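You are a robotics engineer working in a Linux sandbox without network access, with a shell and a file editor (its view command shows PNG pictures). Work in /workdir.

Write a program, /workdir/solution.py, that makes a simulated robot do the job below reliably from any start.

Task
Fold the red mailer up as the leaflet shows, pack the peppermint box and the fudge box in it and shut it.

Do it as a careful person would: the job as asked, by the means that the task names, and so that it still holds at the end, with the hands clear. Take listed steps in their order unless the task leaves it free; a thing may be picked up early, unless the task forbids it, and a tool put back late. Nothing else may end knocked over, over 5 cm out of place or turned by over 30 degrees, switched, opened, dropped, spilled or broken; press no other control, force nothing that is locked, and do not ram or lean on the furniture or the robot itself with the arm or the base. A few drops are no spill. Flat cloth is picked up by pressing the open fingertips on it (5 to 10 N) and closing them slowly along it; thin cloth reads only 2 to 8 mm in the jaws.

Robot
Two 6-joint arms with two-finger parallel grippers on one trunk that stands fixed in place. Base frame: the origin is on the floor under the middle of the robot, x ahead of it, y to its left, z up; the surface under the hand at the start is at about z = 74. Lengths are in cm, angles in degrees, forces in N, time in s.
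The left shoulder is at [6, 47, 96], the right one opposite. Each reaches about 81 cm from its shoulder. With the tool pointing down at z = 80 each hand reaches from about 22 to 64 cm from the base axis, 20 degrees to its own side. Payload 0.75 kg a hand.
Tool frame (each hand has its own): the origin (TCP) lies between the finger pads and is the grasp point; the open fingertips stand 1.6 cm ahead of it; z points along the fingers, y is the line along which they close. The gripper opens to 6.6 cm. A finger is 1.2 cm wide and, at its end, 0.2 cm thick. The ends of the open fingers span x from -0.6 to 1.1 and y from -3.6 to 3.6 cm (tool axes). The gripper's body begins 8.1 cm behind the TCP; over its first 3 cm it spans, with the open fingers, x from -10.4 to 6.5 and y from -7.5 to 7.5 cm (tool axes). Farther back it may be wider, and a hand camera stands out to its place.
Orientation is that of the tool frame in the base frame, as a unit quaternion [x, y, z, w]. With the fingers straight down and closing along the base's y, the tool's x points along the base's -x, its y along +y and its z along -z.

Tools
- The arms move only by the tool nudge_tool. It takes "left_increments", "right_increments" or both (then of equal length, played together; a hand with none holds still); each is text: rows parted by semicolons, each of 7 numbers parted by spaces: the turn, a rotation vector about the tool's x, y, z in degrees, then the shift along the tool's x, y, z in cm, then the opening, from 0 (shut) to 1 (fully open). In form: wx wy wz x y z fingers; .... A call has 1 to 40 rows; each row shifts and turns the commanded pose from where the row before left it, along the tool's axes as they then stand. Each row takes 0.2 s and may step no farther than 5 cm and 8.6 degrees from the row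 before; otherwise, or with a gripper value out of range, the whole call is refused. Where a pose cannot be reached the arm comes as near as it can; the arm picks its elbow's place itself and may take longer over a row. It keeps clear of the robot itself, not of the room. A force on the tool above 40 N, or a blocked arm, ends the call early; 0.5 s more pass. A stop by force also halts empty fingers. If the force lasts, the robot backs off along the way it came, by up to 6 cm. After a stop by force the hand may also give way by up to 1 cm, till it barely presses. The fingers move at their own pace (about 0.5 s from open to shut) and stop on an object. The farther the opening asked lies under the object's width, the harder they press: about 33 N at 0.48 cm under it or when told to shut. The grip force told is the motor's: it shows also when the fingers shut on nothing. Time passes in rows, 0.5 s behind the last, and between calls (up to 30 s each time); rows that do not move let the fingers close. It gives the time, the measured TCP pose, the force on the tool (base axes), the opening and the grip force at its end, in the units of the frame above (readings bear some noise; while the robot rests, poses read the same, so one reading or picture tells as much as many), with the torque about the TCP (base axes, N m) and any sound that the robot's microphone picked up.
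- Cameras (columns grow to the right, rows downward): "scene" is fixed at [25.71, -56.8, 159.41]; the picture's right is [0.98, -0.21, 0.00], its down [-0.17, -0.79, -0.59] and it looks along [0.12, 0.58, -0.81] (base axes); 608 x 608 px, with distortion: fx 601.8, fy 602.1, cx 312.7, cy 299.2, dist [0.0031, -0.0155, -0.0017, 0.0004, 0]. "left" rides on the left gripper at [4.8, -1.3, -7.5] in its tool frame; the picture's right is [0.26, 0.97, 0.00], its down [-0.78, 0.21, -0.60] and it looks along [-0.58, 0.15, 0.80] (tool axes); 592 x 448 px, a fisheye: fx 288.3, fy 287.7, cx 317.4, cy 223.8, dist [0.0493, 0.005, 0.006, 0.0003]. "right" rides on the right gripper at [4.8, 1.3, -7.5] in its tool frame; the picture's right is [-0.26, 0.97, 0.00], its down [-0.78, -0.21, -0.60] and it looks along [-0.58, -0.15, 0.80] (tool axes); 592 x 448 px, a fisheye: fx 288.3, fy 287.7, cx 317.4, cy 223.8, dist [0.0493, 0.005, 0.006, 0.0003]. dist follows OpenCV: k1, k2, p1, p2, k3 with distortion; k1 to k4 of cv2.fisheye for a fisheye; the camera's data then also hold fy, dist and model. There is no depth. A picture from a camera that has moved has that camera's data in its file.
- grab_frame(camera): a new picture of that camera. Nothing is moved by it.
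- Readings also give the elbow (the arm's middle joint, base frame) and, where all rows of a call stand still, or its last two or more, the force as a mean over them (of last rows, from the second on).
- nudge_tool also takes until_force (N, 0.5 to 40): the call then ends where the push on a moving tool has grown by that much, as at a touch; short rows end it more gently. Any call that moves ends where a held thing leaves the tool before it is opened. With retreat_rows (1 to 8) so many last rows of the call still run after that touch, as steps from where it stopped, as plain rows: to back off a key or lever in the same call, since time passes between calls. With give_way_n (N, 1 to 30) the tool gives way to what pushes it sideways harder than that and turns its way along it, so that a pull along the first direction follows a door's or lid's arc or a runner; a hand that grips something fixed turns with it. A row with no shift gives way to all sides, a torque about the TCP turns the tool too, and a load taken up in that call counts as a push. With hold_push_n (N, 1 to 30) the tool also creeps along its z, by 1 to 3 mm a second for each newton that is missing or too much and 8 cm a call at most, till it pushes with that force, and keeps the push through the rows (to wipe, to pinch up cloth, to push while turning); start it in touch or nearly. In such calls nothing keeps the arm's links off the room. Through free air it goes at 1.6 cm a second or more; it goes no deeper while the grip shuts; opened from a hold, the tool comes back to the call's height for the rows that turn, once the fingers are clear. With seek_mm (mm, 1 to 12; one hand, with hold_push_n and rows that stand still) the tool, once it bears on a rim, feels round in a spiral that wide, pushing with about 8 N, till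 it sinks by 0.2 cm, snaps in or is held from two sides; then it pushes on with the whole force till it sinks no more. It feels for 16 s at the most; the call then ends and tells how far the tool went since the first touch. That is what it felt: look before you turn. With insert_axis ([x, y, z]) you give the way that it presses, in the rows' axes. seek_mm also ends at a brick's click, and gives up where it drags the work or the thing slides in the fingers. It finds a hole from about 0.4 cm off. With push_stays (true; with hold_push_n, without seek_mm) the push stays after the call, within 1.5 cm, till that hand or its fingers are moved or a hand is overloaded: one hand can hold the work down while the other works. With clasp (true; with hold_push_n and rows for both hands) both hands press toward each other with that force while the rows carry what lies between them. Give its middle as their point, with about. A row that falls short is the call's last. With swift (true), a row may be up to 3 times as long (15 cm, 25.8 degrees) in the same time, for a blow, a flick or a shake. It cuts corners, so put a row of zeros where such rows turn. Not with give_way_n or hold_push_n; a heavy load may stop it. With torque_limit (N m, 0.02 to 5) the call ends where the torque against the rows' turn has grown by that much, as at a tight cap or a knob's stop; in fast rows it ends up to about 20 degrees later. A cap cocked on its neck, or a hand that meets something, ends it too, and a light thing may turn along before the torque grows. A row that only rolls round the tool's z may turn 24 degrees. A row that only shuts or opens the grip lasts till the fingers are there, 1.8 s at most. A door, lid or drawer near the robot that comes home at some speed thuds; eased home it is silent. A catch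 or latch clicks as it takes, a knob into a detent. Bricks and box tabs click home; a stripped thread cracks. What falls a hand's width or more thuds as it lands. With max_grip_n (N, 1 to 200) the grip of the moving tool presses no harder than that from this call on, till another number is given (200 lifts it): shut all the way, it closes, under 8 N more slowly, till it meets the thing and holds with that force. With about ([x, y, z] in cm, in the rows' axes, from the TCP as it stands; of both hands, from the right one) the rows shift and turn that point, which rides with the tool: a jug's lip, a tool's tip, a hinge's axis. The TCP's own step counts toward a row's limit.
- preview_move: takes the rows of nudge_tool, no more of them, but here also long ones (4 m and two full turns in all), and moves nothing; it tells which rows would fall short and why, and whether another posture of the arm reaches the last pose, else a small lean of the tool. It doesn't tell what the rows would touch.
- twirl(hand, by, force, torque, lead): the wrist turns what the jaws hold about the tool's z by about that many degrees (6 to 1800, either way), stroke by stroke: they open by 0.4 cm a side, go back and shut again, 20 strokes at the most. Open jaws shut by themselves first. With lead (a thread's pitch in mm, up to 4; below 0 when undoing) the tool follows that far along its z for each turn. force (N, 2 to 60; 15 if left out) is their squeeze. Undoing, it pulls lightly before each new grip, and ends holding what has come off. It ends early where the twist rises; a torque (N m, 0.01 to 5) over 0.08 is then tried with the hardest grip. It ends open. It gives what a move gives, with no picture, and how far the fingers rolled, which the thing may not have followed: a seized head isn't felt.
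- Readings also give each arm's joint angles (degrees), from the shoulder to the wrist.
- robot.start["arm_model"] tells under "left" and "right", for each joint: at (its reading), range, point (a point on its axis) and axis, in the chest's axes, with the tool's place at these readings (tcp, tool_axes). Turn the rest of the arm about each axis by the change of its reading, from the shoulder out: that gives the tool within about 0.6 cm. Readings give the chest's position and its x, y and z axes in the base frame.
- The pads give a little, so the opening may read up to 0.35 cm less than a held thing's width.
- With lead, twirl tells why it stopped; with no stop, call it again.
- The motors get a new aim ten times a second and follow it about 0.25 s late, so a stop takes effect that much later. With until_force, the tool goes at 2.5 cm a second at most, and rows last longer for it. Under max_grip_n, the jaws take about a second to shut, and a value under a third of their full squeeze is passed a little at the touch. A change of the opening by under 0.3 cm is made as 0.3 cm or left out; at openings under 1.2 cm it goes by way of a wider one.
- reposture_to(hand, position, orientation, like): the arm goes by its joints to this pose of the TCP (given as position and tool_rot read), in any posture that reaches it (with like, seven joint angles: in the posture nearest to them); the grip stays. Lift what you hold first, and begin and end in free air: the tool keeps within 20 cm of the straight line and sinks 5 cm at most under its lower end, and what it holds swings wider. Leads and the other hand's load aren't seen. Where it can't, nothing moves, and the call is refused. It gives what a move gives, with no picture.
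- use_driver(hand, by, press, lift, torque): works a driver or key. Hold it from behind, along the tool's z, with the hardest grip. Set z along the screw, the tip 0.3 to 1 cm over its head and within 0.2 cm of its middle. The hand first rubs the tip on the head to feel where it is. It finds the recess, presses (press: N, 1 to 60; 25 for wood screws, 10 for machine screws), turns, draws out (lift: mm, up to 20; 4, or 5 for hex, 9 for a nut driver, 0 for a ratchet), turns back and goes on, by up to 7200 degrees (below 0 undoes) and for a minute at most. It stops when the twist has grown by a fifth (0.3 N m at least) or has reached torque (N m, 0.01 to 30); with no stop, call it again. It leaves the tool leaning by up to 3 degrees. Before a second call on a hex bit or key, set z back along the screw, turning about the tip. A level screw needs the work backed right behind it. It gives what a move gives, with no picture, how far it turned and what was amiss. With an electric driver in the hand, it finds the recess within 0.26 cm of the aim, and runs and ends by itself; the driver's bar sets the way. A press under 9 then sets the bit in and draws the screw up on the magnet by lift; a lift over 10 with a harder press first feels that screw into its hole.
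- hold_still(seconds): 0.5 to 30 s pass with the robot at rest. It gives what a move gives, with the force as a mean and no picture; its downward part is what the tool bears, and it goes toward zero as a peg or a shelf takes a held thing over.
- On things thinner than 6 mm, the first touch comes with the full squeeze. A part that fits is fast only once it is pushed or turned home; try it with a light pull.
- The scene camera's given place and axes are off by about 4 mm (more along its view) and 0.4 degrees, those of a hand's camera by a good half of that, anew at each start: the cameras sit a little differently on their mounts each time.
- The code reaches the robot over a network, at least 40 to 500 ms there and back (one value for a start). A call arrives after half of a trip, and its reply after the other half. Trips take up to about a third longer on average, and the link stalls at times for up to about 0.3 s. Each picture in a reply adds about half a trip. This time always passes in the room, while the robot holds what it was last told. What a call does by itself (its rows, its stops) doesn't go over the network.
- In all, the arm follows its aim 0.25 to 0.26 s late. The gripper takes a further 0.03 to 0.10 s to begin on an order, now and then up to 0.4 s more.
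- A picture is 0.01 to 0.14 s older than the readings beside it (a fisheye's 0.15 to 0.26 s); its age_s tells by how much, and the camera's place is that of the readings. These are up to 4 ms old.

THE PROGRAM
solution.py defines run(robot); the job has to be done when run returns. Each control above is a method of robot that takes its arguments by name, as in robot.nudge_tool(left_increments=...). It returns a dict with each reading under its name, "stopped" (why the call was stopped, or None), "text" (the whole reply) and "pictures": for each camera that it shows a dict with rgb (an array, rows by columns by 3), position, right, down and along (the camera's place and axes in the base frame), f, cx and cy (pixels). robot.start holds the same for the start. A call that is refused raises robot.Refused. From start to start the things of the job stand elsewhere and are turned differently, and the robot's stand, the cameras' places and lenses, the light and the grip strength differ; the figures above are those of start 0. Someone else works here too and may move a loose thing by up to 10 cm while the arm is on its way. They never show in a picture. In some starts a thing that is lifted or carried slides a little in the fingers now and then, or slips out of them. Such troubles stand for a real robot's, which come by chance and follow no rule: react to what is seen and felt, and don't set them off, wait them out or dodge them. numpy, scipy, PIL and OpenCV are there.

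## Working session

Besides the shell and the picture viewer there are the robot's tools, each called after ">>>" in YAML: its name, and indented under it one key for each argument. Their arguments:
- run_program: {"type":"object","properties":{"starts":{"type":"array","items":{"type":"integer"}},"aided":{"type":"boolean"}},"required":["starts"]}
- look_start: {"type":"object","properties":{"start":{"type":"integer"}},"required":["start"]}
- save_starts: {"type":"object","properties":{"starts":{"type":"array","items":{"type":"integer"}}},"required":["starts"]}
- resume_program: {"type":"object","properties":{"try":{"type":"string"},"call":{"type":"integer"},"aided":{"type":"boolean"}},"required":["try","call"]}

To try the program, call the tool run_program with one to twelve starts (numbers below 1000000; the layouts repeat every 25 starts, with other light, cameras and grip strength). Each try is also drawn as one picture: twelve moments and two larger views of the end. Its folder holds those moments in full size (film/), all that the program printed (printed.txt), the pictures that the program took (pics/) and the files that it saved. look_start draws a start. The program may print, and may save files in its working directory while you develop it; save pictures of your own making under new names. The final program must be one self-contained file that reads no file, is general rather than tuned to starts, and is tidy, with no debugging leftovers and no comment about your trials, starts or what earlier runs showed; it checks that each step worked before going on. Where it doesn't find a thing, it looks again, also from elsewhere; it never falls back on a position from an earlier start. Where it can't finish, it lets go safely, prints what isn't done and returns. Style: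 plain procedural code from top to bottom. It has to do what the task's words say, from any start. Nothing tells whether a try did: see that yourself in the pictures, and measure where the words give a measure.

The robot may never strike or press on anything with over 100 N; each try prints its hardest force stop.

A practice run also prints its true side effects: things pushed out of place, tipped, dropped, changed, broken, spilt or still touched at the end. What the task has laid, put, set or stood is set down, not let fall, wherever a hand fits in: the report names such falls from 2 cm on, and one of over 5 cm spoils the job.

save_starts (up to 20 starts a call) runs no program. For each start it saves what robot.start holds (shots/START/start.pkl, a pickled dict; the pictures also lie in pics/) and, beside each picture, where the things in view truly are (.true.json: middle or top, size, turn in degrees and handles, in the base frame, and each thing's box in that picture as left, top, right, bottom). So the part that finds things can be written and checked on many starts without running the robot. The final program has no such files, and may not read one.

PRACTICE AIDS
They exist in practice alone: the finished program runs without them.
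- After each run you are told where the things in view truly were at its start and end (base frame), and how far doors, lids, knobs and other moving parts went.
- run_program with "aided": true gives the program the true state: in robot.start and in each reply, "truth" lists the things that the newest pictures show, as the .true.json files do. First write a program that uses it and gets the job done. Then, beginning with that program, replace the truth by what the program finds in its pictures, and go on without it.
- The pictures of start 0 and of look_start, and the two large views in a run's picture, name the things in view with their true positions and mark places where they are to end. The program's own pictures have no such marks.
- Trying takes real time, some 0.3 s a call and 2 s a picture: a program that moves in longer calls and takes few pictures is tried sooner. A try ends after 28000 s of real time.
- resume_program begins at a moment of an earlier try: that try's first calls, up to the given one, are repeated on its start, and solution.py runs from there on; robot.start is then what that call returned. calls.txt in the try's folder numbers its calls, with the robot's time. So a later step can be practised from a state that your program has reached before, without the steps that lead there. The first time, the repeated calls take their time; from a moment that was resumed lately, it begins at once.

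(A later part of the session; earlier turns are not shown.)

```bash
cd /workdir; for n in 3 7; do echo "### $n"; sed -n '/== front1/,$p' runs/062_start$n/log.txt | grep -v ODD | cut -c1-230; done
```

```text
### 3
== front1 done, call 214, t=429 M(0.2,0.7,0.3,y1,t1) B=25 F=87 lbe=99 lfe=-5 rbe=91 rfe=-5 |l -5.6,0.9,4.2 e0.2,-0.2,0.2 f6 w0.17 |r -1.3,-31.9,11.8 e0.2,0.0,0.1 f3 
fit 0.85 place [36.76  2.26  8.9 ] F=90 B=28 lbe=100 rbe=100
   M(-0.5,0.3,0.4,y2,t2) B=25 F=86 lbe=99 lfe=-5 rbe=91 rfe=-5 
swept M(-0.5,0.2,0.5,y2,t3) B=25 F=85 lbe=99 lfe=-5 rbe=91 rfe=140 |l -6.3,0.4,4.6 e0.3,-0.4,0.6 f6 w0.17 |r -5.1,-6.5,2.7 e-0.0,-0.0,-0.3 f11 
pinched M(-0.4,0.2,0.6,y3,t3) B=25 F=85 lbe=99 lfe=-5 rbe=91 rfe=172 |l -6.3,0.4,4.7 e0.3,-0.5,0.7 f5 w0.17 |r -5.7,-6.3,2.8 e-0.2,0.2,-0.2 f8 w0.80 
== ear3 done, call 229, t=450 M(-0.4,0.2,0.6,y3,t3) B=25 F=84 lbe=99 lfe=-5 rbe=91 rfe=172 |l -6.3,0.4,4.7 e0.3,-0.5,0.7 f5 w0.17 |r -5.7,-6.3,2.9 e-0.2,0.2,-0.1 f7 w0.78 
fit 0.84 place [36.24  1.83 11.13] F=90 B=20 lbe=100 rfe=172 rbe=100
   M(0.1,0.7,0.6,y1,t5) B=25 F=84 lbe=99 rbe=91 rfe=172 
desync left [-0.03 -2.84  2.04 -0.22 -0.97  0.15]
ear pinched M(0.1,0.7,0.7,y1,t5) B=25 F=84 lbe=90 rbe=91 rfe=172 |l 7.5,9.5,3.7 e-0.1,-0.0,-0.1 f25 w0.17 |r -5.3,-5.8,3.1 e-0.2,0.2,0.1 f8 w0.78 
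back upright M(-0.0,0.6,0.8,y2,t3) B=92 F=88 lbe=89 lfe=-5 lo=3 rbe=91 rfe=172 |l 2.8,9.7,3.1 e-0.1,0.2,0.2 f8 w0.21 |r -5.4,-5.8,3.1 e-0.3,0.1,0.1 f6 w0.78 
== back2 done, call 246, t=478 M(-0.0,0.6,0.8,y2,t3) B=92 F=88 lbe=89 lfe=-5 lo=3 rbe=91 rfe=172 |l 2.8,9.7,3.1 e-0.1,0.2,0.2 f9 w0.21 |r -5.4,-5.8,3.1 e-0.3,0.1,0.1 f6 w0.78 
let go M(-0.1,0.6,0.1,y2,t0) B=91 F=83 lbe=88 lfe=-5 rfe=104 |l 2.7,9.7,3.1 e-0.1,0.2,0.2 f10 w0.17 |r -4.7,-15.5,13.0 e-0.2,-0.3,0.0 f14 
fit 0.92 place [36.1   1.73 12.56] F=85 B=91 lbe=90 rfe=100 rbe=100
   M(0.0,0.7,0.1,y0,t0) B=91 F=83 lbe=88 lfe=-5 rfe=104 
under M(-0.0,0.8,1.1,y0,t5) B=89 F=83 lbe=88 lfe=-5 lo=4 |l 3.0,9.9,3.4 e-0.2,0.2,0.2 f13 w0.17 |r -2.2,-20.6,1.9 e-0.2,-0.0,-0.1 f10 
set down M(0.2,0.7,0.3,y0,t1) B=90 F=83 lbe=89 lfe=-5 rfe=104 ri=4 ro=9 rt=5 |l 3.2,9.7,3.2 e-0.0,0.2,0.3 f13 w0.17 |r -2.3,-19.9,3.4 e-0.3,-0.2,-0.3 f9 
pushed M(0.2,0.7,0.3,y0,t1) B=90 lbe=89 lfe=-5 rfe=104 ri=8 ro=31 rt=9 |l 3.2,9.7,3.2 e-0.0,0.3,0.3 f11 w0.17 |r -2.1,-17.4,8.5 e-0.1,-0.3,-0.3 f9 
pushed M(0.1,0.8,0.3,y0,t1) B=90 lbe=89 lfe=-5 rfe=104 ri=6 ro=76 rt=7 |l 3.2,9.7,3.2 e-0.0,0.2,0.3 f7 w0.17 |r -2.3,-10.0,12.2 e0.0,-0.3,-0.1 f8 
pushed M(0.1,0.8,0.2,y-1,t1) B=90 lbe=90 lfe=-5 rfe=104 ri=10 ro=90 rt=13 |l 3.2,9.7,3.2 e-0.0,0.2,0.3 f7 w0.17 |r -2.3,-6.4,11.6 e-0.0,-0.5,-0.0 f12 
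let go M(-0.0,0.8,0.2,y-1,t0) B=91 F=83 lbe=90 lfe=-5 ri=1 rt=1 |l 3.2,9.7,3.1 e-0.0,0.2,0.2 f5 w0.17 |r -2.0,-21.2,15.6 e-0.0,-0.1,-0.2 f7 
== side1 done, call 279, t=527 M(-0.0,0.8,0.2,y-1,t0) B=91 F=83 lbe=90 lfe=-5 ri=1 rt=1 |l 3.2,9.6,3.1 e-0.0,0.2,0.2 f4 w0.17 |r -2.0,-21.2,15.7 e0.0,-0.1,-0.1 f9 
rolled M(-0.0,0.8,0.1,y-1,t0) B=91 lbe=90 lfe=-5 rbe=95 rfe=103 ri=22 ro=90 rt=81 |l 3.2,9.7,3.1 e-0.0,0.2,0.2 f4 w0.17 |r 0.1,-8.1,5.8 e0.1,-0.1,0.5 f8 
rolled M(-0.0,0.8,0.1,y-1,t0) B=91 lbe=90 lfe=-5 rbe=95 rfe=93 ri=53 ro=90 rt=90 |l 3.2,9.7,3.1 e-0.0,0.2,0.2 f4 w0.17 |r 0.3,-9.3,2.8 e0.3,-0.1,0.4 f7 
rolled M(-0.0,0.8,0.1,y-1,t0) B=91 lbe=90 lfe=-5 rbe=92 rfe=90 ri=67 ro=89 rt=91 |l 3.2,9.7,3.1 e-0.0,0.2,0.2 f4 w0.17 |r 0.3,-10.3,1.8 e0.3,-0.1,0.3 f9 
drawn 0 M(-0.1,0.5,0.1,y0,t0) B=91 F=84 lbe=88 lfe=-5 rbe=90 rfe=89 ri=71 ro=89 rt=91 |l 3.0,9.5,3.1 e-0.2,0.0,0.2 f3 w0.17 |r -0.1,-9.4,1.3 e-0.1,0.0,0.1 f12 
drawn 0 M(-0.1,0.4,0.1,y0,t0) B=91 F=84 lbe=88 lfe=-5 rbe=90 rfe=90 ri=75 ro=89 rt=89 |l 2.9,9.4,3.1 e-0.3,-0.1,0.2 f4 w0.17 |r -0.2,-9.1,1.2 e-0.2,-0.0,0.0 f12 
drawn 8 M(-0.1,0.5,0.1,y0,t0) B=91 F=84 lbe=88 lfe=-5 rbe=90 rfe=90 ri=85 ro=89 rt=82 |l 3.0,9.4,3.1 e-0.3,-0.0,0.2 f4 w0.17 |r -0.2,-9.1,1.3 e-0.2,-0.1,0.1 f9 
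stop stopped in row 1 (right hand): the held thing left the tool; the commanded pose is now the measured one ['stopped in row 1 (right hand): the held thing left the tool; the commanded pose is now the measured one']
drawn 2 M(0.0,0.7,0.1,y0,t0) B=90 F=84 lbe=89 lfe=-5 rbe=90 rfe=90 ri=106 ro=90 rt=70 |l 3.2,9.6,3.1 e0.0,0.0,-0.0 f6 w0.17 |r -0.0,-9.4,1.3 e0.0,-0.0,0.0 f1 
drawn 19 M(0.2,0.7,0.1,y0,t0) B=90 F=84 lbe=90 lfe=-5 rbe=90 rfe=90 ri=111 ro=90 rt=69 |l 3.3,9.7,3.1 e0.1,0.1,-0.0 f5 w0.17 |r 0.1,-9.4,1.2 e0.1,-0.4,0.0 f11 w0.84 
pinched 19 0.84 M(0.2,0.8,0.1,y0,t0) B=90 F=84 lbe=90 lfe=-5 rbe=90 rfe=90 ri=111 ro=90 rt=69 |l 3.3,9.7,3.1 e0.1,0.1,-0.0 f5 w0.17 |r 0.1,-9.4,1.2 e0.1,-0.4,0.0 f13 w0.84 
== roll1 done, call 312, t=567 M(0.2,0.8,0.1,y0,t0) B=90 F=84 lbe=90 lfe=-5 rbe=90 rfe=90 ri=111 ro=90 rt=69 |l 3.3,9.7,3.1 e0.2,0.1,-0.0 f3 w0.17 |r 0.1,-9.4,1.2 e0.1,-0.4,0.0 f13 w0.84 
fit 0.74 place [35.86  2.22 12.49] F=80 B=82 lbe=90 rfe=90 rbe=90 ro=90 rt=70 ri=110
   M(0.1,0.8,0.1,y1,t0) B=82 F=84 lbe=90 lfe=-5 rbe=90 rfe=90 ri=111 ro=90 rt=69 
front pushed M(0.4,0.8,0.1,y-0,t0) B=82 F=91 lbe=90 lfe=-5 rbe=90 rfe=90 ri=111 ro=90 rt=70 |l -8.9,3.7,4.7 e-0.5,0.2,0.2 f15 |r 0.1,-9.4,1.3 e0.0,0.1,0.1 f4 w0.84 
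fit 0.91 place [36.02  2.53 11.18] F=90 B=82 lbe=93 rfe=90 rbe=90 ro=90 rt=70 ri=110
   M(0.1,0.6,0.1,y1,t0) B=82 F=91 lbe=90 lfe=-5 rbe=90 rfe=90 ri=110 ro=90 rt=70 
ear pinched M(0.1,0.6,0.1,y1,t0) B=82 F=91 lbe=91 lfe=-5 rbe=90 rfe=90 ri=110 ro=90 rt=70 |l 3.6,9.4,3.5 e0.2,-0.1,-0.0 f12 w0.19 |r 0.1,-9.6,1.2 e-0.0,0.2,0.0 f5 w0.84 
back upright M(-0.1,0.7,0.1,y2,t0) B=91 F=91 lbe=90 lfe=-5 rbe=90 rfe=90 ri=110 ro=90 rt=70 |l 2.9,9.6,3.2 e0.0,0.2,0.3 f15 w0.17 |r 0.1,-9.5,1.3 e-0.0,0.2,0.1 f4 w0.84 
== square done, call 338, t=600 M(-0.1,0.7,0.1,y2,t0) B=91 F=91 lbe=90 lfe=-5 rbe=90 rfe=90 ri=110 ro=90 rt=70 |l 2.9,9.6,3.2 e0.0,0.2,0.3 f15 w0.17 |r 0.1,-9.5,1.3 e-0.0,0.2,0.1 f3 w0.84 
pushed 0 g19 M(-0.1,0.7,0.1,y2,t0) B=91 F=91 lbe=90 lfe=-5 rbe=90 rfe=90 ri=109 ro=90 rt=71 |l 2.9,9.6,3.2 e0.0,0.2,0.3 f14 w0.17 |r 0.1,-9.5,1.2 e-0.0,0.0,-0.0 f12 w0.84 
pushed 0 g19 M(-0.1,0.7,0.1,y2,t0) B=91 F=91 lbe=90 lfe=-5 rbe=90 rfe=90 ri=107 ro=90 rt=73 |l 2.9,9.6,3.2 e0.0,0.2,0.3 f14 w0.17 |r 0.1,-9.5,1.2 e-0.0,-0.0,-0.1 f18 w0.84 
pushed 0 g19 M(-0.1,0.7,0.1,y1,t0) B=91 F=91 lbe=90 lfe=-5 rbe=90 rfe=90 ri=104 ro=90 rt=76 |l 2.9,9.6,3.2 e0.0,0.1,0.3 f14 w0.17 |r 0.1,-9.5,1.1 e-0.0,-0.0,-0.1 f20 w0.84 
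pushed 0 g18 M(-0.1,0.6,0.1,y1,t0) B=91 F=91 lbe=90 lfe=-5 rbe=90 rfe=90 ri=101 ro=90 rt=80 |l 2.9,9.6,3.2 e0.0,0.1,0.3 f15 w0.17 |r 0.1,-9.5,1.0 e-0.0,0.0,-0.1 f24 w0.86 
HEARD 355 click, click
released M(-0.1,0.6,0.1,y1,t0) B=91 lbe=90 lfe=-5 rbe=90 rfe=90 ri=100 ro=90 rt=80 |l 2.9,9.6,3.2 e0.0,0.1,0.3 f14 w0.17 |r 0.2,-9.8,8.5 e-0.1,-0.3,-0.3 f7 
pressed 2 M(-0.1,0.6,0.1,y1,t0) B=91 lbe=90 lfe=-5 rbe=90 rfe=90 ri=99 ro=90 rt=80 |l 2.9,9.6,3.2 e0.0,0.1,0.3 f14 w0.17 |r 0.4,-9.9,6.8 e0.0,-0.1,-0.1 f21 w0.36 
pressed 2 M(-0.1,0.6,0.1,y1,t0) B=91 lbe=90 lfe=-5 rbe=90 rfe=90 ri=98 ro=90 rt=81 |l 2.9,9.6,3.2 e0.0,0.1,0.3 f15 w0.17 |r 0.4,-9.9,6.7 e0.0,0.0,-0.0 f26 w0.32 
== seat1 done, call 374, t=636 M(-0.1,0.6,0.1,y1,t0) B=91 lbe=90 lfe=-5 rbe=90 rfe=90 ri=98 ro=90 rt=81 |l 2.8,9.6,3.2 e-0.0,0.1,0.3 f14 w0.17 |r 0.3,-9.8,10.0 e-0.1,0.1,0.3 f6 w0.29 
held M(-0.1,0.6,0.1,y1,t0) B=91 lbe=90 lfe=-5 rbe=90 rfe=90 ri=98 ro=90 rt=83 |l 2.8,9.6,3.2 e0.0,0.1,0.3 f13 w0.17 |r -0.0,-9.6,2.8 e-0.0,-0.1,-0.2 f10 w0.84 
fit 0.77 place [38.1  -2.47 -9.29] F=87 B=90 lbe=95 rfe=90 rbe=90 ro=90 rt=88 ri=92
   M(-0.0,0.8,0.2,y0,t0) B=90 F=91 lfe=-5 rbe=90 rfe=90 ri=98 ro=90 rt=82 
swept M(0.4,0.6,0.1,y-1,t0) B=90 F=91 lbe=90 lfe=151 rbe=90 rfe=90 ri=98 ro=90 rt=82 |l -5.2,6.9,2.6 e-0.1,0.4,-0.4 f13 |r 0.3,-9.5,2.8 e0.4,-0.5,-0.2 f5 w0.84 
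pinched M(-0.0,0.8,0.2,y1,t0) B=90 F=90 lbe=90 lfe=172 rbe=90 rfe=90 ri=98 ro=90 rt=82 |l -5.4,6.6,3.2 e0.1,0.1,0.2 f4 w0.68 |r 0.1,-9.4,2.8 e0.3,-0.4,-0.2 f4 w0.84 
let go M(-0.0,0.8,0.1,y0,t0) B=90 F=90 lfe=102 rbe=90 rfe=90 ri=98 ro=90 rt=82 |l -4.8,15.4,13.1 e-0.3,0.2,0.1 f13 |r 0.1,-9.4,2.8 e0.3,-0.3,-0.2 f4 w0.84 
== ear4 done, call 402, t=678 M(-0.0,0.8,0.1,y0,t0) B=90 F=90 lfe=102 rbe=90 rfe=90 ri=98 ro=90 rt=82 |l -4.8,15.5,13.1 e-0.3,0.3,0.1 f13 |r 0.1,-9.4,2.8 e0.3,-0.3,-0.2 f3 w0.84 
fit 0.70 place [38.23 -2.57 -8.6 ] F=87 B=90 lfe=100 lbe=95 rfe=90 rbe=90 ro=90 rt=88 ri=92
   M(-0.2,0.9,0.1,y-0,t0) B=90 F=90 lfe=102 rbe=90 rfe=90 ri=98 ro=90 rt=82 
under M(-0.5,0.8,1.2,y-0,t5) B=90 F=90 lfe=102 rbe=90 rfe=90 ri=98 ro=90 rt=82 |l -1.9,20.7,2.0 e0.1,0.1,-0.0 f11 |r -0.5,-9.6,3.1 e-0.1,-0.3,-0.2 f11 w0.84 
set down M(-0.2,1.3,0.7,y-0,t1) B=90 F=90 lfe=102 li=5 lo=10 lt=5 rbe=90 rfe=90 ri=98 ro=90 rt=82 |l -1.9,19.8,4.0 e0.1,0.0,0.3 f8 |r -0.3,-8.8,3.2 e0.1,0.1,0.2 f13 w0.84 
pushed M(-0.2,1.4,0.8,y-0,t1) F=90 lfe=102 li=7 lo=33 lt=8 rbe=90 rfe=90 ri=98 ro=90 rt=83 |l -2.0,17.3,8.9 e-0.0,0.2,0.1 f9 |r -0.3,-8.8,3.3 e0.1,0.1,0.3 f10 w0.84 
pushed M(-0.2,1.5,0.8,y-0,t1) F=90 lfe=102 li=5 lo=81 lt=6 rbe=90 rfe=90 ri=98 ro=90 rt=83 |l -1.9,9.8,12.7 e0.4,0.1,0.4 f9 |r -0.3,-8.8,3.2 e0.1,0.2,0.2 f8 w0.84 
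pushed M(-0.1,1.4,0.7,y-0,t1) lfe=102 li=12 lo=91 lt=22 rbe=90 rfe=90 ri=98 ro=90 rt=82 |l -2.0,6.4,11.7 e0.2,0.5,0.1 f16 |r -0.2,-8.9,3.2 e0.2,0.1,0.2 f6 w0.84 
let go M(-0.2,1.3,0.4,y-0,t0) B=90 F=90 li=1 lt=10 rbe=90 rfe=90 ri=98 ro=90 rt=82 |l -2.1,21.3,16.1 e-0.1,0.2,0.2 f8 |r -0.3,-8.9,3.1 e0.1,0.1,0.1 f4 w0.84 
== side2 done, call 431, t=722 M(-0.2,1.3,0.3,y-0,t0) B=90 F=90 li=1 lt=10 rbe=90 rfe=90 ri=98 ro=90 rt=82 |l -2.0,21.3,16.1 e-0.0,0.2,0.3 f8 |r -0.3,-8.9,3.1 e0.1,0.1,0.1 f4 w0.84 
rolled M(-0.1,1.3,0.2,y-0,t0) F=90 lbe=96 lfe=102 li=11 lo=90 lt=92 rbe=90 rfe=90 ri=98 ro=90 rt=82 |l 0.2,8.1,5.6 e0.2,0.1,0.3 f7 |r -0.2,-8.9,2.9 e0.1,0.0,-0.1 f2 w0.84 
rolled M(-0.2,1.2,0.2,y-0,t0) F=90 lbe=96 lfe=96 li=35 lo=90 lt=99 rbe=90 rfe=90 ri=98 ro=90 rt=82 |l 0.1,9.0,2.7 e0.1,-0.1,0.4 f7 |r -0.3,-8.9,2.9 e0.1,0.1,-0.1 f1 w0.84 
rolled M(-0.2,1.3,0.2,y-0,t0) F=90 lbe=94 lfe=95 li=48 lo=90 lt=99 rbe=90 rfe=90 ri=98 ro=90 rt=82 |l -0.1,10.0,1.9 e-0.1,-0.2,0.4 f19 |r -0.4,-8.8,3.0 e0.0,0.1,-0.0 f1 w0.84 
== roll2 done, call 446, t=747 M(-0.2,1.3,0.2,y-0,t0) F=90 lbe=94 lfe=95 li=48 lo=90 lt=99 rbe=90 rfe=90 ri=98 ro=90 rt=82 |l -0.1,10.0,1.9 e-0.1,-0.2,0.4 f18 |r -0.4,-8.8,3.0 e-0.0,0.2,-0.0 f1 w0.84 
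drawn 0 M(-0.3,1.4,0.2,y-0,t0) F=90 lbe=93 lfe=93 li=58 lo=90 lt=98 rbe=90 rfe=90 ri=98 ro=90 rt=82 |l -0.1,9.5,1.4 e-0.1,0.1,0.2 f15 |r -0.4,-8.8,3.0 e0.0,0.2,-0.0 f2 w0.84 
drawn 4 M(-0.2,1.3,0.2,y-0,t0) F=90 lbe=91 lfe=91 li=63 lo=89 lt=98 rbe=90 rfe=90 ri=98 ro=90 rt=82 |l -0.0,9.4,1.4 e-0.0,0.3,0.2 f18 |r -0.3,-8.8,2.9 e0.1,0.1,-0.1 f1 w0.84 
drawn 12 M(-0.1,1.2,0.2,y-1,t0) F=90 lbe=91 lfe=91 li=83 lo=89 lt=83 rbe=90 rfe=90 ri=99 ro=90 rt=82 |l 0.2,9.5,1.4 e0.2,0.5,0.2 f11 w2.19 |r -0.2,-9.0,2.9 e0.2,-0.0,-0.1 f2 w0.84 
drawn 10 M(0.0,1.1,0.2,y-1,t0) F=90 lbe=91 lfe=91 li=103 lo=90 lt=70 rbe=90 rfe=90 ri=99 ro=90 rt=82 |l 0.3,9.7,1.4 e0.3,0.6,0.2 f13 |r -0.1,-9.1,2.8 e0.3,-0.2,-0.2 f4 w0.84 
drawn 28 M(0.1,0.9,0.2,y-1,t0) F=90 lbe=90 lfe=90 li=111 lo=90 lt=69 rbe=90 rfe=90 ri=99 ro=90 rt=82 |l 0.4,9.8,1.4 e0.4,0.8,0.2 f16 w0.84 |r -0.0,-9.3,2.8 e0.3,-0.3,-0.2 f4 w0.84 
pinched 28 0.84 M(0.1,0.9,0.2,y-1,t0) F=90 lbe=90 lfe=90 li=111 lo=90 lt=69 rbe=90 rfe=90 ri=99 ro=90 rt=82 |l 0.4,9.8,1.4 e0.4,0.8,0.2 f15 w0.84 |r -0.0,-9.3,2.8 e0.3,-0.3,-0.2 f5 w0.84 
== close2 done, call 467, t=764 M(0.1,0.9,0.1,y-1,t0) F=90 lbe=90 lfe=90 li=111 lo=90 lt=70 rbe=90 rfe=90 ri=99 ro=90 rt=82 |l 0.5,9.8,1.4 e0.5,0.8,0.2 f15 w0.84 |r -0.0,-9.3,2.8 e0.4,-0.3,-0.2 f5 w0.84 
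HEARD 468 click, click
pushed 2 g11 M(0.0,1.0,0.2,y-1,t0) F=90 lbe=90 lfe=90 li=100 lo=90 lt=80 rbe=90 rfe=90 ri=99 ro=90 rt=82 |l 0.3,9.9,1.3 e-0.1,0.1,-0.1 f11 w0.87 |r -0.1,-9.2,2.8 e0.3,-0.2,-0.2 f5 w0.84 
released M(-0.1,1.2,0.2,y-1,t0) lbe=90 lfe=90 li=99 lo=90 lt=80 rbe=90 rfe=90 ri=99 ro=90 rt=82 |l 0.2,10.3,8.9 e-0.1,0.4,0.2 f9 |r -0.3,-9.0,2.8 e0.1,-0.1,-0.2 f2 w0.84 
desync left [-0.04  1.68 -1.92  0.24  0.69 -0.59]
pressed 2 M(-0.2,1.1,0.2,y-0,t0) lbe=90 lfe=90 li=99 lo=90 lt=80 rbe=90 rfe=90 ri=99 ro=90 rt=82 |l 0.7,9.5,6.9 e0.0,-0.1,-0.1 f15 w0.40 |r -0.3,-9.0,2.9 e0.1,-0.0,-0.1 f2 w0.84 
pressed 2 M(-0.2,1.1,0.2,y-0,t0) lbe=90 lfe=90 li=90 lo=90 lt=90 rbe=90 rfe=90 ri=99 ro=90 rt=82 |l 0.7,9.5,6.8 e-0.0,-0.0,-0.1 f22 w0.40 |r -0.3,-9.0,2.9 e0.1,-0.0,-0.1 f1 w0.84 
== seat2 done, call 491, t=794 M(-0.2,1.2,0.2,y-0,t0) lbe=90 lfe=90 li=90 lo=90 lt=89 rbe=90 rfe=90 ri=99 ro=90 rt=82 |l 0.9,9.2,10.2 e0.2,-0.3,0.4 f8 w0.36 |r -0.3,-9.0,2.9 e0.1,-0.0,-0.1 f1 w0.84 
fit 0.86 place [39.64  0.3  -1.56] F=87 B=90 L=-1 lfe=90 lbe=90 lo=90 lt=88 li=92 rfe=90 rbe=90 ro=90 rt=88 ri=92
   M(-0.3,0.7,0.1,y1,t0) B=90 F=90 
== hold3 done, call 503, t=823 M(-0.3,0.7,0.1,y1,t0) |l -12.7,34.1,20.5 e-0.1,-0.2,0.5 f7 |r -10.9,-35.9,20.0 e-0.2,-0.3,0.0 f11 
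desync left [ 0.17  1.03 -0.72 -1.88  0.02  1.41]
sight peppermint box 0.04 [48.76 41.63  1.99]
gripped M(-0.3,0.7,0.1,y1,t0) p(7.6,42.3,0.9,y-63,t0) f(10.9,-41.3,0.9,y-64,t0) B=90 F=90 |l 8.1,41.8,0.3 e0.1,0.2,-0.1 f8 w4.71 
over M(-0.3,0.7,0.1,y1,t0) p(1.3,1.0,9.4,y91,t25) f(10.9,-41.3,0.9,y-64,t0) B=90 F=90 |l 1.7,0.2,8.7 e0.5,0.2,-0.5 f19 w4.71 
down M(-0.3,0.7,0.4,y1,t3) p(2.5,1.4,2.6,y91,t25) f(10.9,-41.3,0.9,y-64,t0) B=90 F=90 |l 2.9,0.6,1.9 e0.7,0.6,-0.3 f4 w4.71 
opened M(0.1,0.7,0.1,y1,t0) p(2.9,1.4,1.1,y92,t0) f(10.9,-41.3,0.9,y-64,t0) B=89 F=90 L=-1 |l 3.0,0.6,1.9 e0.8,0.6,-0.3 f6 
desync left [-0.1  -1.97  0.98  1.51 -0.1  -0.7 ]
fit 0.86 place [39.86  0.35 -1.62] F=87 B=90 L=-2 lfe=90 lbe=90 lo=90 lt=88 li=92 rfe=90 rbe=90 ro=90 rt=88 ri=92
   M(-0.1,0.6,0.1,y1,t0) p(2.7,1.3,1.1,y92,t0) f(10.7,-41.4,0.9,y-64,t0) B=89 F=90 L=-1 
packed 0.10 [  2.71   0.72 -74.  ]
== pack1 done, call 532, t=869 M(-0.1,0.6,0.1,y1,t0) p(2.7,1.3,1.1,y92,t0) f(10.7,-41.4,0.9,y-64,t0) F=90 L=-1 |l -13.4,34.4,19.9 e-0.5,0.1,-0.1 f12 |r -11.2,-36.1,20.1 e-0.3,-0.5,0.1 f2 
sight fudge box 0.02 [ 48.97 -42.17   1.99]
gripped M(-0.1,0.6,0.1,y1,t0) p(2.7,1.3,1.1,y92,t0) f(10.5,-41.4,0.9,y-64,t0) F=90 L=-1 |r 10.1,-42.2,0.2 e-0.2,0.0,-0.2 f8 w5.13 
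over M(-0.1,0.6,0.1,y1,t0) p(2.7,1.3,1.1,y92,t0) f(0.3,0.6,9.5,y-89,t22) B=89 F=90 L=-1 |r 0.8,-0.1,9.1 e0.3,-0.1,-0.1 f17 w5.13 
down M(-0.1,0.6,0.1,y1,t0) p(2.7,1.3,1.1,y92,t0) f(1.1,0.5,4.2,y-90,t22) B=89 F=90 L=-1 |r 1.5,-0.2,3.8 e0.1,-0.2,-0.1 f5 w5.13 
opened M(-0.1,0.6,0.1,y1,t0) p(2.7,1.3,1.1,y92,t0) f(1.5,0.4,2.9,y-89,t0) B=89 F=90 L=-1 |r 1.6,-0.3,3.7 e0.2,-0.3,-0.2 f3 
fit 0.87 place [40.07  0.3  -1.4 ] F=87 B=90 L=-1 lfe=90 lbe=90 lo=90 lt=88 li=92 rfe=90 rbe=90 ro=90 rt=88 ri=92
   M(-0.3,0.7,0.1,y0,t0) p(2.5,1.4,1.1,y91,t0) f(1.3,0.4,2.9,y-90,t0) B=89 F=90 L=-1 
packed 0.13 [  1.46  -0.38 -74.  ]
== pack2 done, call 559, t=913 M(-0.3,0.7,0.1,y0,t0) p(2.5,1.4,1.1,y91,t0) f(1.3,0.4,2.9,y-90,t0) F=90 L=-1 |l -13.6,34.6,19.9 e-0.7,0.2,-0.1 f2 |r -11.1,-35.8,20.3 e0.1,-0.2,0.3 f10 
wall held M(-0.3,0.9,0.2,y0,t0) p(2.6,1.6,1.2,y90,t0) f(1.3,0.6,2.9,y-90,t0) B=89 F=90 L=-1 |l -13.6,34.6,19.9 e-0.7,0.2,-0.1 f2 |r -1.1,-9.3,4.1 e0.1,0.2,0.1 f8 w0.84 
fit 0.88 place [39.92  0.59 -1.56] F=87 B=90 L=-2 lfe=90 lbe=90 lo=90 lt=88 li=92 rfe=90 rbe=90 ro=90 rt=88 ri=92
   M(-0.1,0.6,0.1,y1,t0) p(2.7,1.3,1.1,y91,t0) f(1.5,0.4,2.9,y-89,t0) B=89 F=90 L=-1 
desync left [-0.05  0.83 -1.59 -1.87  0.99  1.06]
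flap pinched M(-0.0,0.6,0.1,y1,t0) p(2.7,1.3,1.1,y91,t0) f(1.5,0.4,2.9,y-89,t0) B=90 F=90 |l 5.6,6.4,20.4 e0.0,0.0,-0.1 f15 w0.17 |r -0.9,-9.5,4.1 e0.1,0.2,0.1 f8 w0.84 
turned M(-0.0,0.7,0.1,y1,t0) p(2.8,1.3,1.1,y91,t0) f(1.6,0.5,2.9,y-90,t0) B=90 F=90 L=4 T=56 |l 2.5,6.5,18.9 e-0.5,0.1,-0.1 f10 w0.17 |r -0.9,-9.5,4.1 e0.1,0.2,0.1 f7 w0.84 
turned M(0.1,0.7,0.3,y-0,t1) p(2.9,1.3,1.3,y91,t1) f(1.7,0.4,3.0,y-90,t1) B=90 F=90 L=2 T=109 |l 3.1,6.3,16.7 e0.3,-0.1,0.3 f14 w0.19 |r -0.9,-9.6,4.1 e0.1,0.2,0.1 f7 w0.84 
turned M(0.2,0.6,0.2,y-0,t0) p(2.9,1.3,1.2,y90,t0) f(1.8,0.4,2.9,y-91,t0) B=90 F=90 L=2 T=140 |l 3.9,6.4,15.4 e0.1,-0.0,0.2 f16 w0.17 |r -0.9,-9.6,4.0 e0.2,0.2,0.0 f7 w0.84 
let go M(0.2,0.7,0.1,y-0,t0) p(2.9,1.3,1.1,y90,t0) f(1.8,0.4,2.9,y-91,t0) B=91 F=90 L=1 T=76 |l -1.3,13.6,18.8 e-0.6,-0.1,0.2 f14 |r -0.8,-9.5,4.0 e0.2,0.3,0.0 f6 w0.84 
== flap done, call 592, t=979 M(0.2,0.7,0.1,y-0,t0) p(2.9,1.3,1.1,y90,t0) f(1.8,0.4,2.9,y-91,t0) B=91 F=90 L=1 T=76 |l -1.4,13.6,18.8 e-0.7,-0.1,0.2 f12 |r -0.8,-9.5,4.0 e0.2,0.3,0.0 f7 w0.84 
swept M(-0.3,0.8,0.2,y2,t0) p(2.4,1.6,1.2,y93,t0) f(1.3,0.5,2.9,y-88,t0) B=91 F=90 L=4 T=76 lw=75 |l 4.2,10.5,11.4 e-0.5,0.5,-0.4 f15 |r -1.0,-9.4,4.1 e0.1,0.3,0.1 f5 w0.86 
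swept M(-0.2,0.8,0.1,y2,t0) p(2.5,1.5,1.1,y92,t0) f(1.4,0.6,2.9,y-89,t0) B=90 F=90 L=-2 T=76 lw=144 |l 5.6,5.5,11.7 e0.1,-0.1,-0.1 f15 |r -1.0,-9.4,4.1 e0.1,0.3,0.1 f5 w0.84 
pinched M(-0.1,0.8,0.1,y1,t0) p(2.6,1.5,1.1,y92,t0) f(1.4,0.6,2.9,y-89,t0) B=89 F=90 L=-2 T=76 lw=172 |l 5.6,4.9,11.7 e0.1,-0.3,-0.1 f12 w0.78 |r -0.9,-9.4,4.0 e0.1,0.3,0.0 f5 w0.84 
let go M(-0.1,0.8,0.1,y1,t0) p(2.6,1.5,1.1,y92,t0) f(1.5,0.6,2.9,y-89,t0) B=89 F=90 L=-1 T=76 lw=100 |l 3.8,18.2,15.6 e-0.8,0.2,-0.2 f15 |r -0.9,-9.4,4.1 e0.1,0.4,0.1 f5 w0.84 
== wing1 done, call 612, t=1010 M(-0.1,0.8,0.1,y1,t0) p(2.6,1.5,1.1,y92,t0) f(1.5,0.6,2.9,y-89,t0) B=89 F=90 L=-1 T=76 lw=100 |l 3.8,18.3,15.6 e-0.9,0.3,-0.2 f12 |r -0.9,-9.4,4.1 e0.1,0.4,0.1 f6 w0.84 
wall held M(-0.2,0.9,0.2,y1,t0) p(2.5,1.7,1.2,y92,t0) f(1.4,0.8,2.9,y-89,t0) B=89 F=90 L=-1 lw=100 |l -1.1,9.9,4.0 e0.1,0.4,0.0 f9 w0.86 |r -1.0,-9.3,4.0 e-0.0,0.5,0.0 f4 w0.84 
swept M(-0.8,1.0,0.3,y-2,t1) p(1.9,1.5,1.3,y88,t1) f(0.7,0.6,3.0,y-93,t1) B=91 F=90 L=14 T=76 lw=100 rw=20 |l -1.2,9.9,4.2 e0.0,0.4,0.2 f6 w0.87 |r 5.4,-10.5,11.9 e0.7,-0.5,0.1 f14 
swept M(-1.0,1.2,0.2,y-3,t1) p(1.9,1.7,1.3,y88,t1) f(0.7,0.8,3.0,y-93,t1) B=91 F=90 L=21 T=76 lw=100 rw=15 |l -1.2,10.0,4.1 e-0.0,0.6,0.1 f5 w0.87 |r 6.2,-6.1,11.8 e0.7,-0.5,-0.0 f14 
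pinched M(-0.7,1.0,0.3,y-1,t1) p(2.0,1.6,1.3,y89,t1) f(0.8,0.7,3.0,y-92,t1) B=91 F=90 L=9 T=76 lw=100 rw=8 |l -1.2,9.9,4.1 e-0.0,0.4,0.1 f5 w0.86 |r 5.6,-5.1,11.6 e0.1,0.1,-0.2 f11 
let go M(-0.7,0.8,0.4,y-1,t1) p(2.0,1.4,1.4,y89,t1) f(0.8,0.4,3.1,y-92,t1) B=91 F=90 L=8 T=76 lw=100 rw=7 |l -1.3,9.6,4.3 e-0.1,0.2,0.3 f4 w0.86 |r 4.6,-18.1,15.7 e-0.1,-0.1,-0.1 f13 
== wing2 done, call 641, t=1061 M(-0.6,0.8,0.4,y-1,t1) p(2.1,1.4,1.4,y90,t1) f(0.9,0.4,3.1,y-91,t1) B=91 F=90 L=8 T=76 lw=100 rw=7 |l -1.2,9.6,4.4 e-0.0,0.1,0.4 f4 w0.86 |r 4.6,-18.1,15.7 e-0.1,-0.1,-0.1 f12 
BAD wing2 rw=7 
fit 0.80 place [36.68 -0.14 -0.09] F=87 B=90 L=7 T=76 lfe=90 lbe=90 lw=97 lo=90 lt=88 li=92 rfe=90 rbe=90 rw=96 ro=90 rt=88 ri=92
   M(-0.1,0.8,0.1,y0,t0) p(2.7,1.5,1.1,y91,t0) f(1.5,0.5,2.9,y-90,t0) F=90 L=8 T=76 lw=100 rw=7 
== free done, call 650, t=1072 M(-0.1,0.8,0.1,y0,t0) p(2.7,1.5,1.1,y91,t0) f(1.5,0.5,2.9,y-90,t0) F=90 L=8 T=76 lw=100 rw=7 |l -5.5,17.8,14.1 e-0.1,0.1,0.5 f11 |r 7.3,-17.5,15.8 e-0.1,-0.1,0.0 f7 
on flap M(0.0,0.8,0.1,y0,t0) p(2.7,1.5,1.1,y91,t0) f(1.5,0.5,2.9,y-90,t0) B=91 F=90 L=16 T=105 lw=100 rw=7 |l 3.7,1.7,16.4 e0.2,0.2,0.5 f20 |r 7.3,-17.6,16.0 e-0.2,-0.2,0.2 f7 
squeezed M(0.0,0.8,0.1,y0,t0) p(2.8,1.4,1.1,y91,t0) f(1.5,0.5,2.9,y-90,t0) B=90 F=90 L=12 T=115 lw=100 rw=7 |l 2.6,1.6,15.6 e0.0,0.1,0.2 f20 w3.08 |r 7.3,-17.6,16.0 e-0.2,-0.2,0.2 f6 
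swung M(0.0,0.8,0.1,y0,t0) p(2.8,1.4,1.1,y91,t0) f(1.5,0.5,2.9,y-90,t0) B=91 F=90 L=30 T=115 lw=100 rw=3 |l -0.3,1.6,14.1 e-0.0,0.1,0.3 f15 w3.02 |r 7.3,-17.6,16.1 e-0.1,-0.2,0.3 f5 
swung M(0.0,0.7,0.1,y0,t0) p(2.8,1.4,1.1,y91,t0) f(1.6,0.5,2.9,y-90,t0) B=91 F=90 L=50 T=115 lw=100 rw=-8 |l -2.6,1.6,11.7 e-0.1,0.1,0.4 f12 w2.87 |r 7.3,-17.6,16.1 e-0.1,-0.2,0.3 f4 
swung M(0.4,0.9,0.1,y0,t0) p(3.2,1.5,1.1,y90,t0) f(2.0,0.6,2.9,y-91,t0) B=91 F=90 L=68 T=115 lw=100 rw=-16 |l -3.4,1.8,9.4 e-0.2,0.3,-0.4 f8 w2.43 |r 7.3,-17.6,16.2 e-0.1,-0.2,0.4 f4 
swung M(0.5,0.9,0.1,y0,t0) p(3.2,1.5,1.1,y90,t0) f(2.0,0.6,2.9,y-91,t0) B=91 F=90 L=76 T=115 lw=100 rw=-20 |l -3.7,1.7,8.0 e-0.1,0.2,-0.4 f7 w2.36 |r 7.3,-17.5,16.2 e-0.1,-0.2,0.4 f4 
opened M(0.6,0.7,0.1,y1,t0) p(3.3,1.4,1.1,y91,t0) f(2.1,0.5,2.9,y-90,t0) B=91 F=90 L=76 T=101 lw=100 rw=-20 |l -5.0,1.7,8.5 e0.5,-0.0,0.1 f13 |r 7.3,-17.6,16.2 e-0.1,-0.2,0.4 f3 
pressed M(0.6,0.7,0.1,y1,t0) p(3.3,1.4,1.1,y91,t0) f(2.1,0.4,2.9,y-90,t0) B=91 F=90 L=78 T=100 lw=100 rw=-21 |l -5.0,1.7,8.2 e0.5,-0.1,0.1 f9 |r 7.3,-17.6,16.3 e-0.1,-0.2,0.5 f3 
pressed M(0.6,0.7,0.1,y1,t0) p(3.3,1.4,1.1,y91,t0) f(2.1,0.4,2.9,y-90,t0) B=91 F=89 L=87 T=93 lw=100 rw=-27 |l -5.2,1.9,6.8 e0.3,0.2,-0.2 f8 |r 7.3,-17.6,16.3 e-0.1,-0.2,0.5 f3 
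pressed M(0.7,0.6,0.1,y1,t0) p(3.4,1.3,1.1,y91,t0) f(2.2,0.4,2.9,y-90,t0) B=91 F=89 L=89 T=90 lw=100 rw=-29 |l -5.0,1.8,6.5 e0.4,0.1,0.3 f15 |r 7.4,-17.6,16.3 e-0.1,-0.2,0.5 f3 
pressed M(0.7,0.6,0.1,y1,t0) p(3.4,1.3,1.1,y91,t0) f(2.2,0.3,2.9,y-90,t0) B=91 F=89 L=89 T=90 lw=100 rw=-30 |l -5.0,1.8,6.5 e0.4,0.1,0.5 f20 |r 7.4,-17.6,16.3 e-0.1,-0.2,0.5 f2 
off M(0.8,0.6,0.1,y1,t0) p(3.4,1.3,1.1,y91,t0) f(2.3,0.3,2.9,y-90,t0) B=91 F=89 L=78 T=99 lw=100 rw=-22 |l -4.7,1.9,15.0 e0.3,0.1,0.5 f9 |r 7.4,-17.6,16.3 e-0.1,-0.2,0.5 f2 
== tuck done, call 693, t=1134 M(0.8,0.6,0.1,y1,t0) p(3.4,1.3,1.1,y91,t0) f(2.3,0.3,2.9,y-90,t0) B=91 F=89 L=78 T=99 lw=100 rw=-22 |l -4.7,1.9,15.1 e0.3,0.1,0.6 f8 |r 7.3,-17.6,16.3 e-0.1,-0.2,0.5 f1 
BAD tuck L=78 T=99 
### 7
== front1 done, call 215, t=473 M(-0.2,-0.2,0.3,y0,t1) B=28 F=87 lbe=100 lfe=-1 rbe=89 rfe=-1 |l -6.0,0.9,4.1 e-0.2,-0.2,0.2 f4 w0.18 |r -0.7,-32.0,11.9 e-0.1,-0.1,0.2 f3 
fit 0.69 place [36.5   2.33  8.39] F=91 B=29 lbe=100 rbe=100
   M(-0.7,-0.5,0.5,y2,t2) B=28 F=86 lbe=100 lfe=-1 rbe=89 rfe=-1 
swept M(-0.6,-0.6,0.5,y2,t4) B=29 F=84 lbe=100 lfe=-1 rbe=89 rfe=131 |l -6.4,0.3,4.6 e-0.0,-0.4,0.6 f5 w0.18 |r -4.6,-6.3,3.2 e0.5,0.2,0.2 f14 
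pinched M(-0.5,-0.6,0.6,y3,t4) B=29 F=84 lbe=100 lfe=-1 rbe=89 rfe=172 |l -6.3,0.2,4.7 e0.1,-0.5,0.7 f4 w0.18 |r -5.7,-6.3,2.9 e-0.2,0.2,-0.1 f7 w0.81 
== ear3 done, call 230, t=497 M(-0.5,-0.6,0.6,y3,t5) B=29 F=84 lbe=100 lfe=-1 rbe=89 rfe=172 |l -6.2,0.2,4.8 e0.1,-0.5,0.8 f5 w0.18 |r -5.6,-6.4,3.0 e-0.2,0.1,-0.0 f5 w0.81 
fit 0.84 place [36.05  1.89 11.68] F=91 B=23 lbe=100 rfe=172 rbe=100
   M(0.1,-0.2,0.7,y0,t5) B=29 F=84 lbe=100 lw=1 rbe=89 rfe=172 
ear pinched M(0.1,-0.2,0.7,y0,t6) B=29 F=84 lbe=90 lw=1 rbe=89 rfe=172 |l 7.4,9.6,3.6 e0.1,0.1,-0.2 f11 w0.18 |r -5.3,-5.8,3.2 e-0.0,0.1,0.2 f4 w0.78 
back upright M(0.1,-0.5,0.9,y0,t4) B=92 F=89 lbe=90 lfe=-1 lo=3 lw=1 rbe=89 rfe=172 |l 3.0,9.6,3.2 e0.2,0.1,0.3 f11 w0.21 |r -5.3,-5.9,3.1 e0.0,-0.1,0.1 f1 w0.78 
== back2 done, call 247, t=528 M(0.1,-0.5,0.9,y0,t3) B=92 F=89 lbe=90 lfe=-1 lo=3 lw=1 rbe=89 rfe=172 |l 3.0,9.6,3.2 e0.2,0.1,0.3 f9 w0.21 |r -5.3,-5.9,3.1 e-0.0,-0.1,0.1 f1 w0.78 
let go M(-0.4,-0.2,0.2,y-1,t0) B=92 F=84 lbe=91 lfe=-1 lw=1 rfe=104 |l 2.8,9.5,3.1 e-0.0,0.0,0.2 f9 w0.18 |r -4.7,-15.4,12.9 e-0.2,-0.2,-0.1 f13 
fit 0.83 place [35.53  1.74 10.79] F=86 B=93 lbe=90 rfe=100 rbe=100
   M(0.1,-0.2,0.2,y0,t0) B=92 F=84 lbe=91 lfe=-1 lw=1 rfe=104 
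under M(0.3,-0.1,0.7,y0,t3) B=92 F=84 lbe=90 lfe=-1 lo=2 lw=1 |l 3.2,9.9,3.1 e0.0,0.1,0.0 f12 w0.18 |r -1.8,-20.6,2.1 e0.2,0.0,0.1 f12 
set down M(0.2,-0.4,0.3,y0,t1) B=92 lbe=91 lfe=-1 lo=1 lw=1 rbe=89 rfe=104 ri=4 ro=9 rt=5 |l 3.3,9.5,3.1 e0.1,-0.1,0.2 f13 w0.18 |r -1.9,-19.7,3.8 e0.1,0.1,0.1 f12 
pushed M(0.2,-0.5,0.3,y0,t1) B=92 lbe=92 lfe=-1 lo=1 lw=1 rfe=104 ri=8 ro=31 rt=9 |l 3.3,9.4,3.1 e0.0,-0.2,0.2 f10 w0.18 |r -2.1,-17.2,8.7 e-0.1,-0.1,-0.2 f9 
pushed M(0.3,-0.5,0.3,y0,t1) B=92 lbe=91 lfe=-1 lo=1 rfe=104 ri=5 ro=78 rt=6 rw=-2 |l 3.3,9.3,3.1 e0.1,-0.2,0.2 f8 w0.18 |r -1.9,-9.8,12.3 e0.4,-0.1,0.0 f6 
pushed M(0.2,-0.5,0.2,y0,t1) B=92 L=-1 lbe=92 lfe=-1 rfe=104 ri=14 ro=90 rt=15 rw=-5 |l 3.3,9.3,3.1 e0.1,-0.3,0.2 f8 w0.18 |r -1.8,-6.3,11.6 e0.4,-0.4,0.0 f16 
let go M(0.2,-0.5,0.1,y-1,t0) B=92 F=84 L=-1 lbe=92 lfe=-1 ri=1 rt=5 rw=-2 |l 3.3,9.3,3.1 e0.1,-0.3,0.2 f7 w0.18 |r -2.0,-21.0,15.9 e-0.0,0.0,0.0 f8 
== side1 done, call 280, t=584 M(0.2,-0.5,0.1,y-1,t0) B=92 F=84 L=-1 lbe=92 lfe=-1 ri=1 rt=5 rw=-2 |l 3.3,9.3,3.1 e0.1,-0.3,0.2 f6 w0.18 |r -2.0,-21.1,16.0 e0.0,0.0,0.1 f6 
rolled M(0.2,-0.5,0.1,y-1,t0) B=92 lbe=92 lfe=-1 rbe=94 rfe=104 ri=72 ro=90 rt=39 rw=-3 |l 3.4,9.3,3.1 e0.1,-0.3,0.2 f6 w0.18 |r 0.4,-8.1,5.4 e0.4,-0.1,0.1 f7 
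rolled M(0.2,-0.5,0.1,y-1,t0) B=92 F=84 lbe=92 lfe=-1 rbe=94 rfe=98 ri=102 ro=90 rt=38 |l 3.3,9.3,3.1 e0.1,-0.3,0.2 f7 w0.18 |r 0.2,-9.1,2.3 e0.2,0.1,-0.0 f8 
rolled M(0.2,-0.5,0.2,y-1,t0) B=92 lbe=92 lfe=-1 rbe=93 rfe=89 ri=115 ro=88 rt=36 rw=-2 |l 3.3,9.3,3.1 e0.1,-0.3,0.2 f5 w0.18 |r 0.2,-10.2,1.4 e0.2,0.1,-0.1 f13 
drawn 1 M(0.1,-0.7,0.2,y0,t0) B=91 F=84 lbe=90 lfe=-1 rbe=90 rfe=89 ri=123 ro=89 rt=33 |l 3.3,9.2,3.1 e0.1,-0.4,0.2 f6 w0.18 |r 0.1,-9.5,1.1 e0.1,-0.2,-0.1 f14 
drawn 1 M(0.1,-0.7,0.2,y0,t0) B=91 F=84 lbe=91 lfe=-1 rbe=90 rfe=90 ri=128 ro=90 rt=33 |l 3.3,9.1,3.1 e0.0,-0.4,0.2 f6 w0.18 |r 0.1,-9.3,1.1 e0.1,-0.3,-0.1 f14 
stop stopped in row 1 (right hand): the held thing left the tool; the commanded pose is now the measured one ['stopped in row 1 (right hand): the held thing left the tool; the commanded pose is now the measured one']
drawn 4 M(0.2,-0.5,0.2,y-1,t0) B=91 F=84 lbe=92 lfe=-1 rbe=90 rfe=90 ri=126 ro=90 rt=43 |l 3.4,9.3,3.1 e0.0,0.0,0.0 f4 w0.18 |r 0.0,-9.5,0.9 e-0.0,-0.0,0.0 f2 
drawn 5 M(0.2,-0.3,0.1,y-1,t0) B=91 F=84 lbe=93 lfe=-1 rbe=90 rfe=90 ri=123 ro=90 rt=52 |l 3.4,9.4,3.1 e0.1,0.1,0.0 f4 w0.18 |r -0.0,-9.5,0.9 e-0.0,-0.5,-0.3 f14 
drawn 19 M(0.3,-0.1,0.2,y-2,t0) B=91 F=85 lbe=94 lfe=-1 rbe=90 rfe=90 ri=121 ro=90 rt=59 |l 3.5,9.5,3.1 e0.2,0.3,0.0 f4 w0.18 |r -0.1,-9.6,0.9 e-0.1,-0.6,-0.3 f6 w0.83 
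pinched 18 0.83 M(0.3,-0.1,0.2,y-1,t0) B=91 F=85 lbe=94 lfe=-1 rbe=90 rfe=90 ri=120 ro=90 rt=59 |l 3.5,9.6,3.1 e0.2,0.3,0.0 f5 w0.18 |r -0.0,-9.6,1.0 e-0.0,-0.6,-0.2 f5 w0.83 
== roll1 done, call 313, t=631 M(0.3,-0.1,0.2,y-1,t0) B=91 F=85 lbe=94 lfe=-1 rbe=90 rfe=90 ri=120 ro=90 rt=59 |l 3.6,9.6,3.1 e0.2,0.3,0.0 f5 w0.18 |r -0.0,-9.5,1.0 e-0.0,-0.5,-0.2 f4 w0.83 
fit 0.66 place [35.55  2.24 10.19] F=83 B=90 lbe=90 rfe=90 rbe=90 ro=90 rt=70 ri=110
   M(-0.2,-0.1,0.4,y-0,t0) B=91 F=85 L=-2 lbe=94 lfe=-1 rbe=90 rfe=90 ri=120 ro=90 rt=60 rw=-2 
front pushed M(0.9,-0.3,0.4,y-3,t1) B=91 F=85 L=-1 lbe=94 lfe=-1 rbe=90 rfe=90 ri=119 ro=90 rt=60 rw=-2 |l -8.8,3.6,4.8 e-0.4,0.1,0.3 f16 |r 0.2,-9.8,1.3 e0.3,-0.3,0.1 f10 w0.88 
fit 0.84 place [35.18  2.75  9.08] F=90 B=89 lbe=91 rfe=90 rbe=90 ro=90 rt=70 ri=110
   M(0.2,-0.5,0.4,y1,t1) B=91 F=85 lbe=94 lfe=-1 rbe=90 rfe=90 ri=119 ro=90 rt=61 rw=-1 
ear pinched M(0.3,-0.6,0.5,y1,t1) B=91 F=85 lbe=89 lfe=-1 rbe=90 rfe=90 ri=119 ro=90 rt=61 |l 3.1,9.4,3.2 e0.1,-0.1,-0.1 f6 w0.18 |r 0.4,-10.0,1.3 e-0.1,0.0,0.1 f4 w0.83 
back upright M(0.1,-0.5,0.4,y2,t1) B=91 F=85 lbe=88 lfe=-1 lo=1 rbe=90 rfe=90 ri=119 ro=90 rt=60 |l 2.8,9.6,3.1 e-0.0,0.1,0.2 f10 w0.18 |r 0.3,-9.9,1.3 e-0.1,0.1,0.1 f2 w0.86 
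== square done, call 339, t=669 M(0.1,-0.5,0.4,y2,t1) B=91 F=85 lbe=88 lfe=-1 lo=1 rbe=90 rfe=90 ri=119 ro=90 rt=60 |l 2.8,9.6,3.1 e-0.0,0.1,0.1 f10 w0.18 |r 0.3,-9.9,1.3 e-0.1,0.1,0.1 f4 w0.86 
pushed 0 g18 M(0.0,-0.5,0.1,y2,t0) B=91 F=85 lbe=88 lfe=-1 rbe=90 rfe=90 ri=119 ro=90 rt=61 |l 2.8,9.5,2.9 e-0.1,0.0,0.0 f10 w0.18 |r 0.2,-10.0,0.9 e-0.1,-0.1,-0.4 f12 w0.83 
pushed 0 g18 M(0.0,-0.5,0.1,y2,t0) B=91 F=85 lbe=88 lfe=-1 rbe=90 rfe=90 ri=118 ro=90 rt=62 |l 2.8,9.5,2.9 e-0.1,0.0,0.0 f10 w0.18 |r 0.2,-10.0,0.9 e0.0,-0.0,-0.0 f24 w0.83 
pushed 0 g18 M(0.0,-0.5,0.1,y2,t0) B=91 F=85 lbe=88 lfe=-1 rbe=90 rfe=90 ri=116 ro=90 rt=64 |l 2.8,9.5,2.9 e-0.1,0.0,0.0 f9 w0.18 |r 0.2,-10.0,0.8 e0.0,-0.0,-0.0 f28 w0.83 
released M(0.1,-0.6,0.2,y3,t0) B=91 lbe=87 lfe=-1 rbe=89 rfe=88 ri=75 ro=52 rt=36 rw=-2 |l 2.7,9.5,2.9 e-0.1,0.1,0.0 f8 w0.18 |r -0.1,-10.0,8.5 e-0.4,-0.2,-0.3 f7 
pressed 0 M(0.1,-0.6,0.1,y3,t0) B=92 lbe=87 lfe=-1 rbe=89 rfe=92 ri=83 ro=52 rt=37 rw=-2 |l 2.7,9.5,2.9 e-0.2,0.1,0.0 f10 w0.18 |r 0.1,-9.6,6.8 e-0.0,0.1,-0.1 f13 w0.34 
pressed 0 M(0.1,-0.6,0.1,y3,t0) B=92 lbe=87 lfe=-1 rbe=89 rfe=94 ri=83 ro=53 rt=36 rw=-2 |l 2.7,9.6,2.9 e-0.2,0.1,0.0 f10 w0.18 |r 0.1,-9.6,6.8 e-0.0,0.0,-0.1 f26 w0.31 
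TROUBLE seat1 the right side wall did not lock
```

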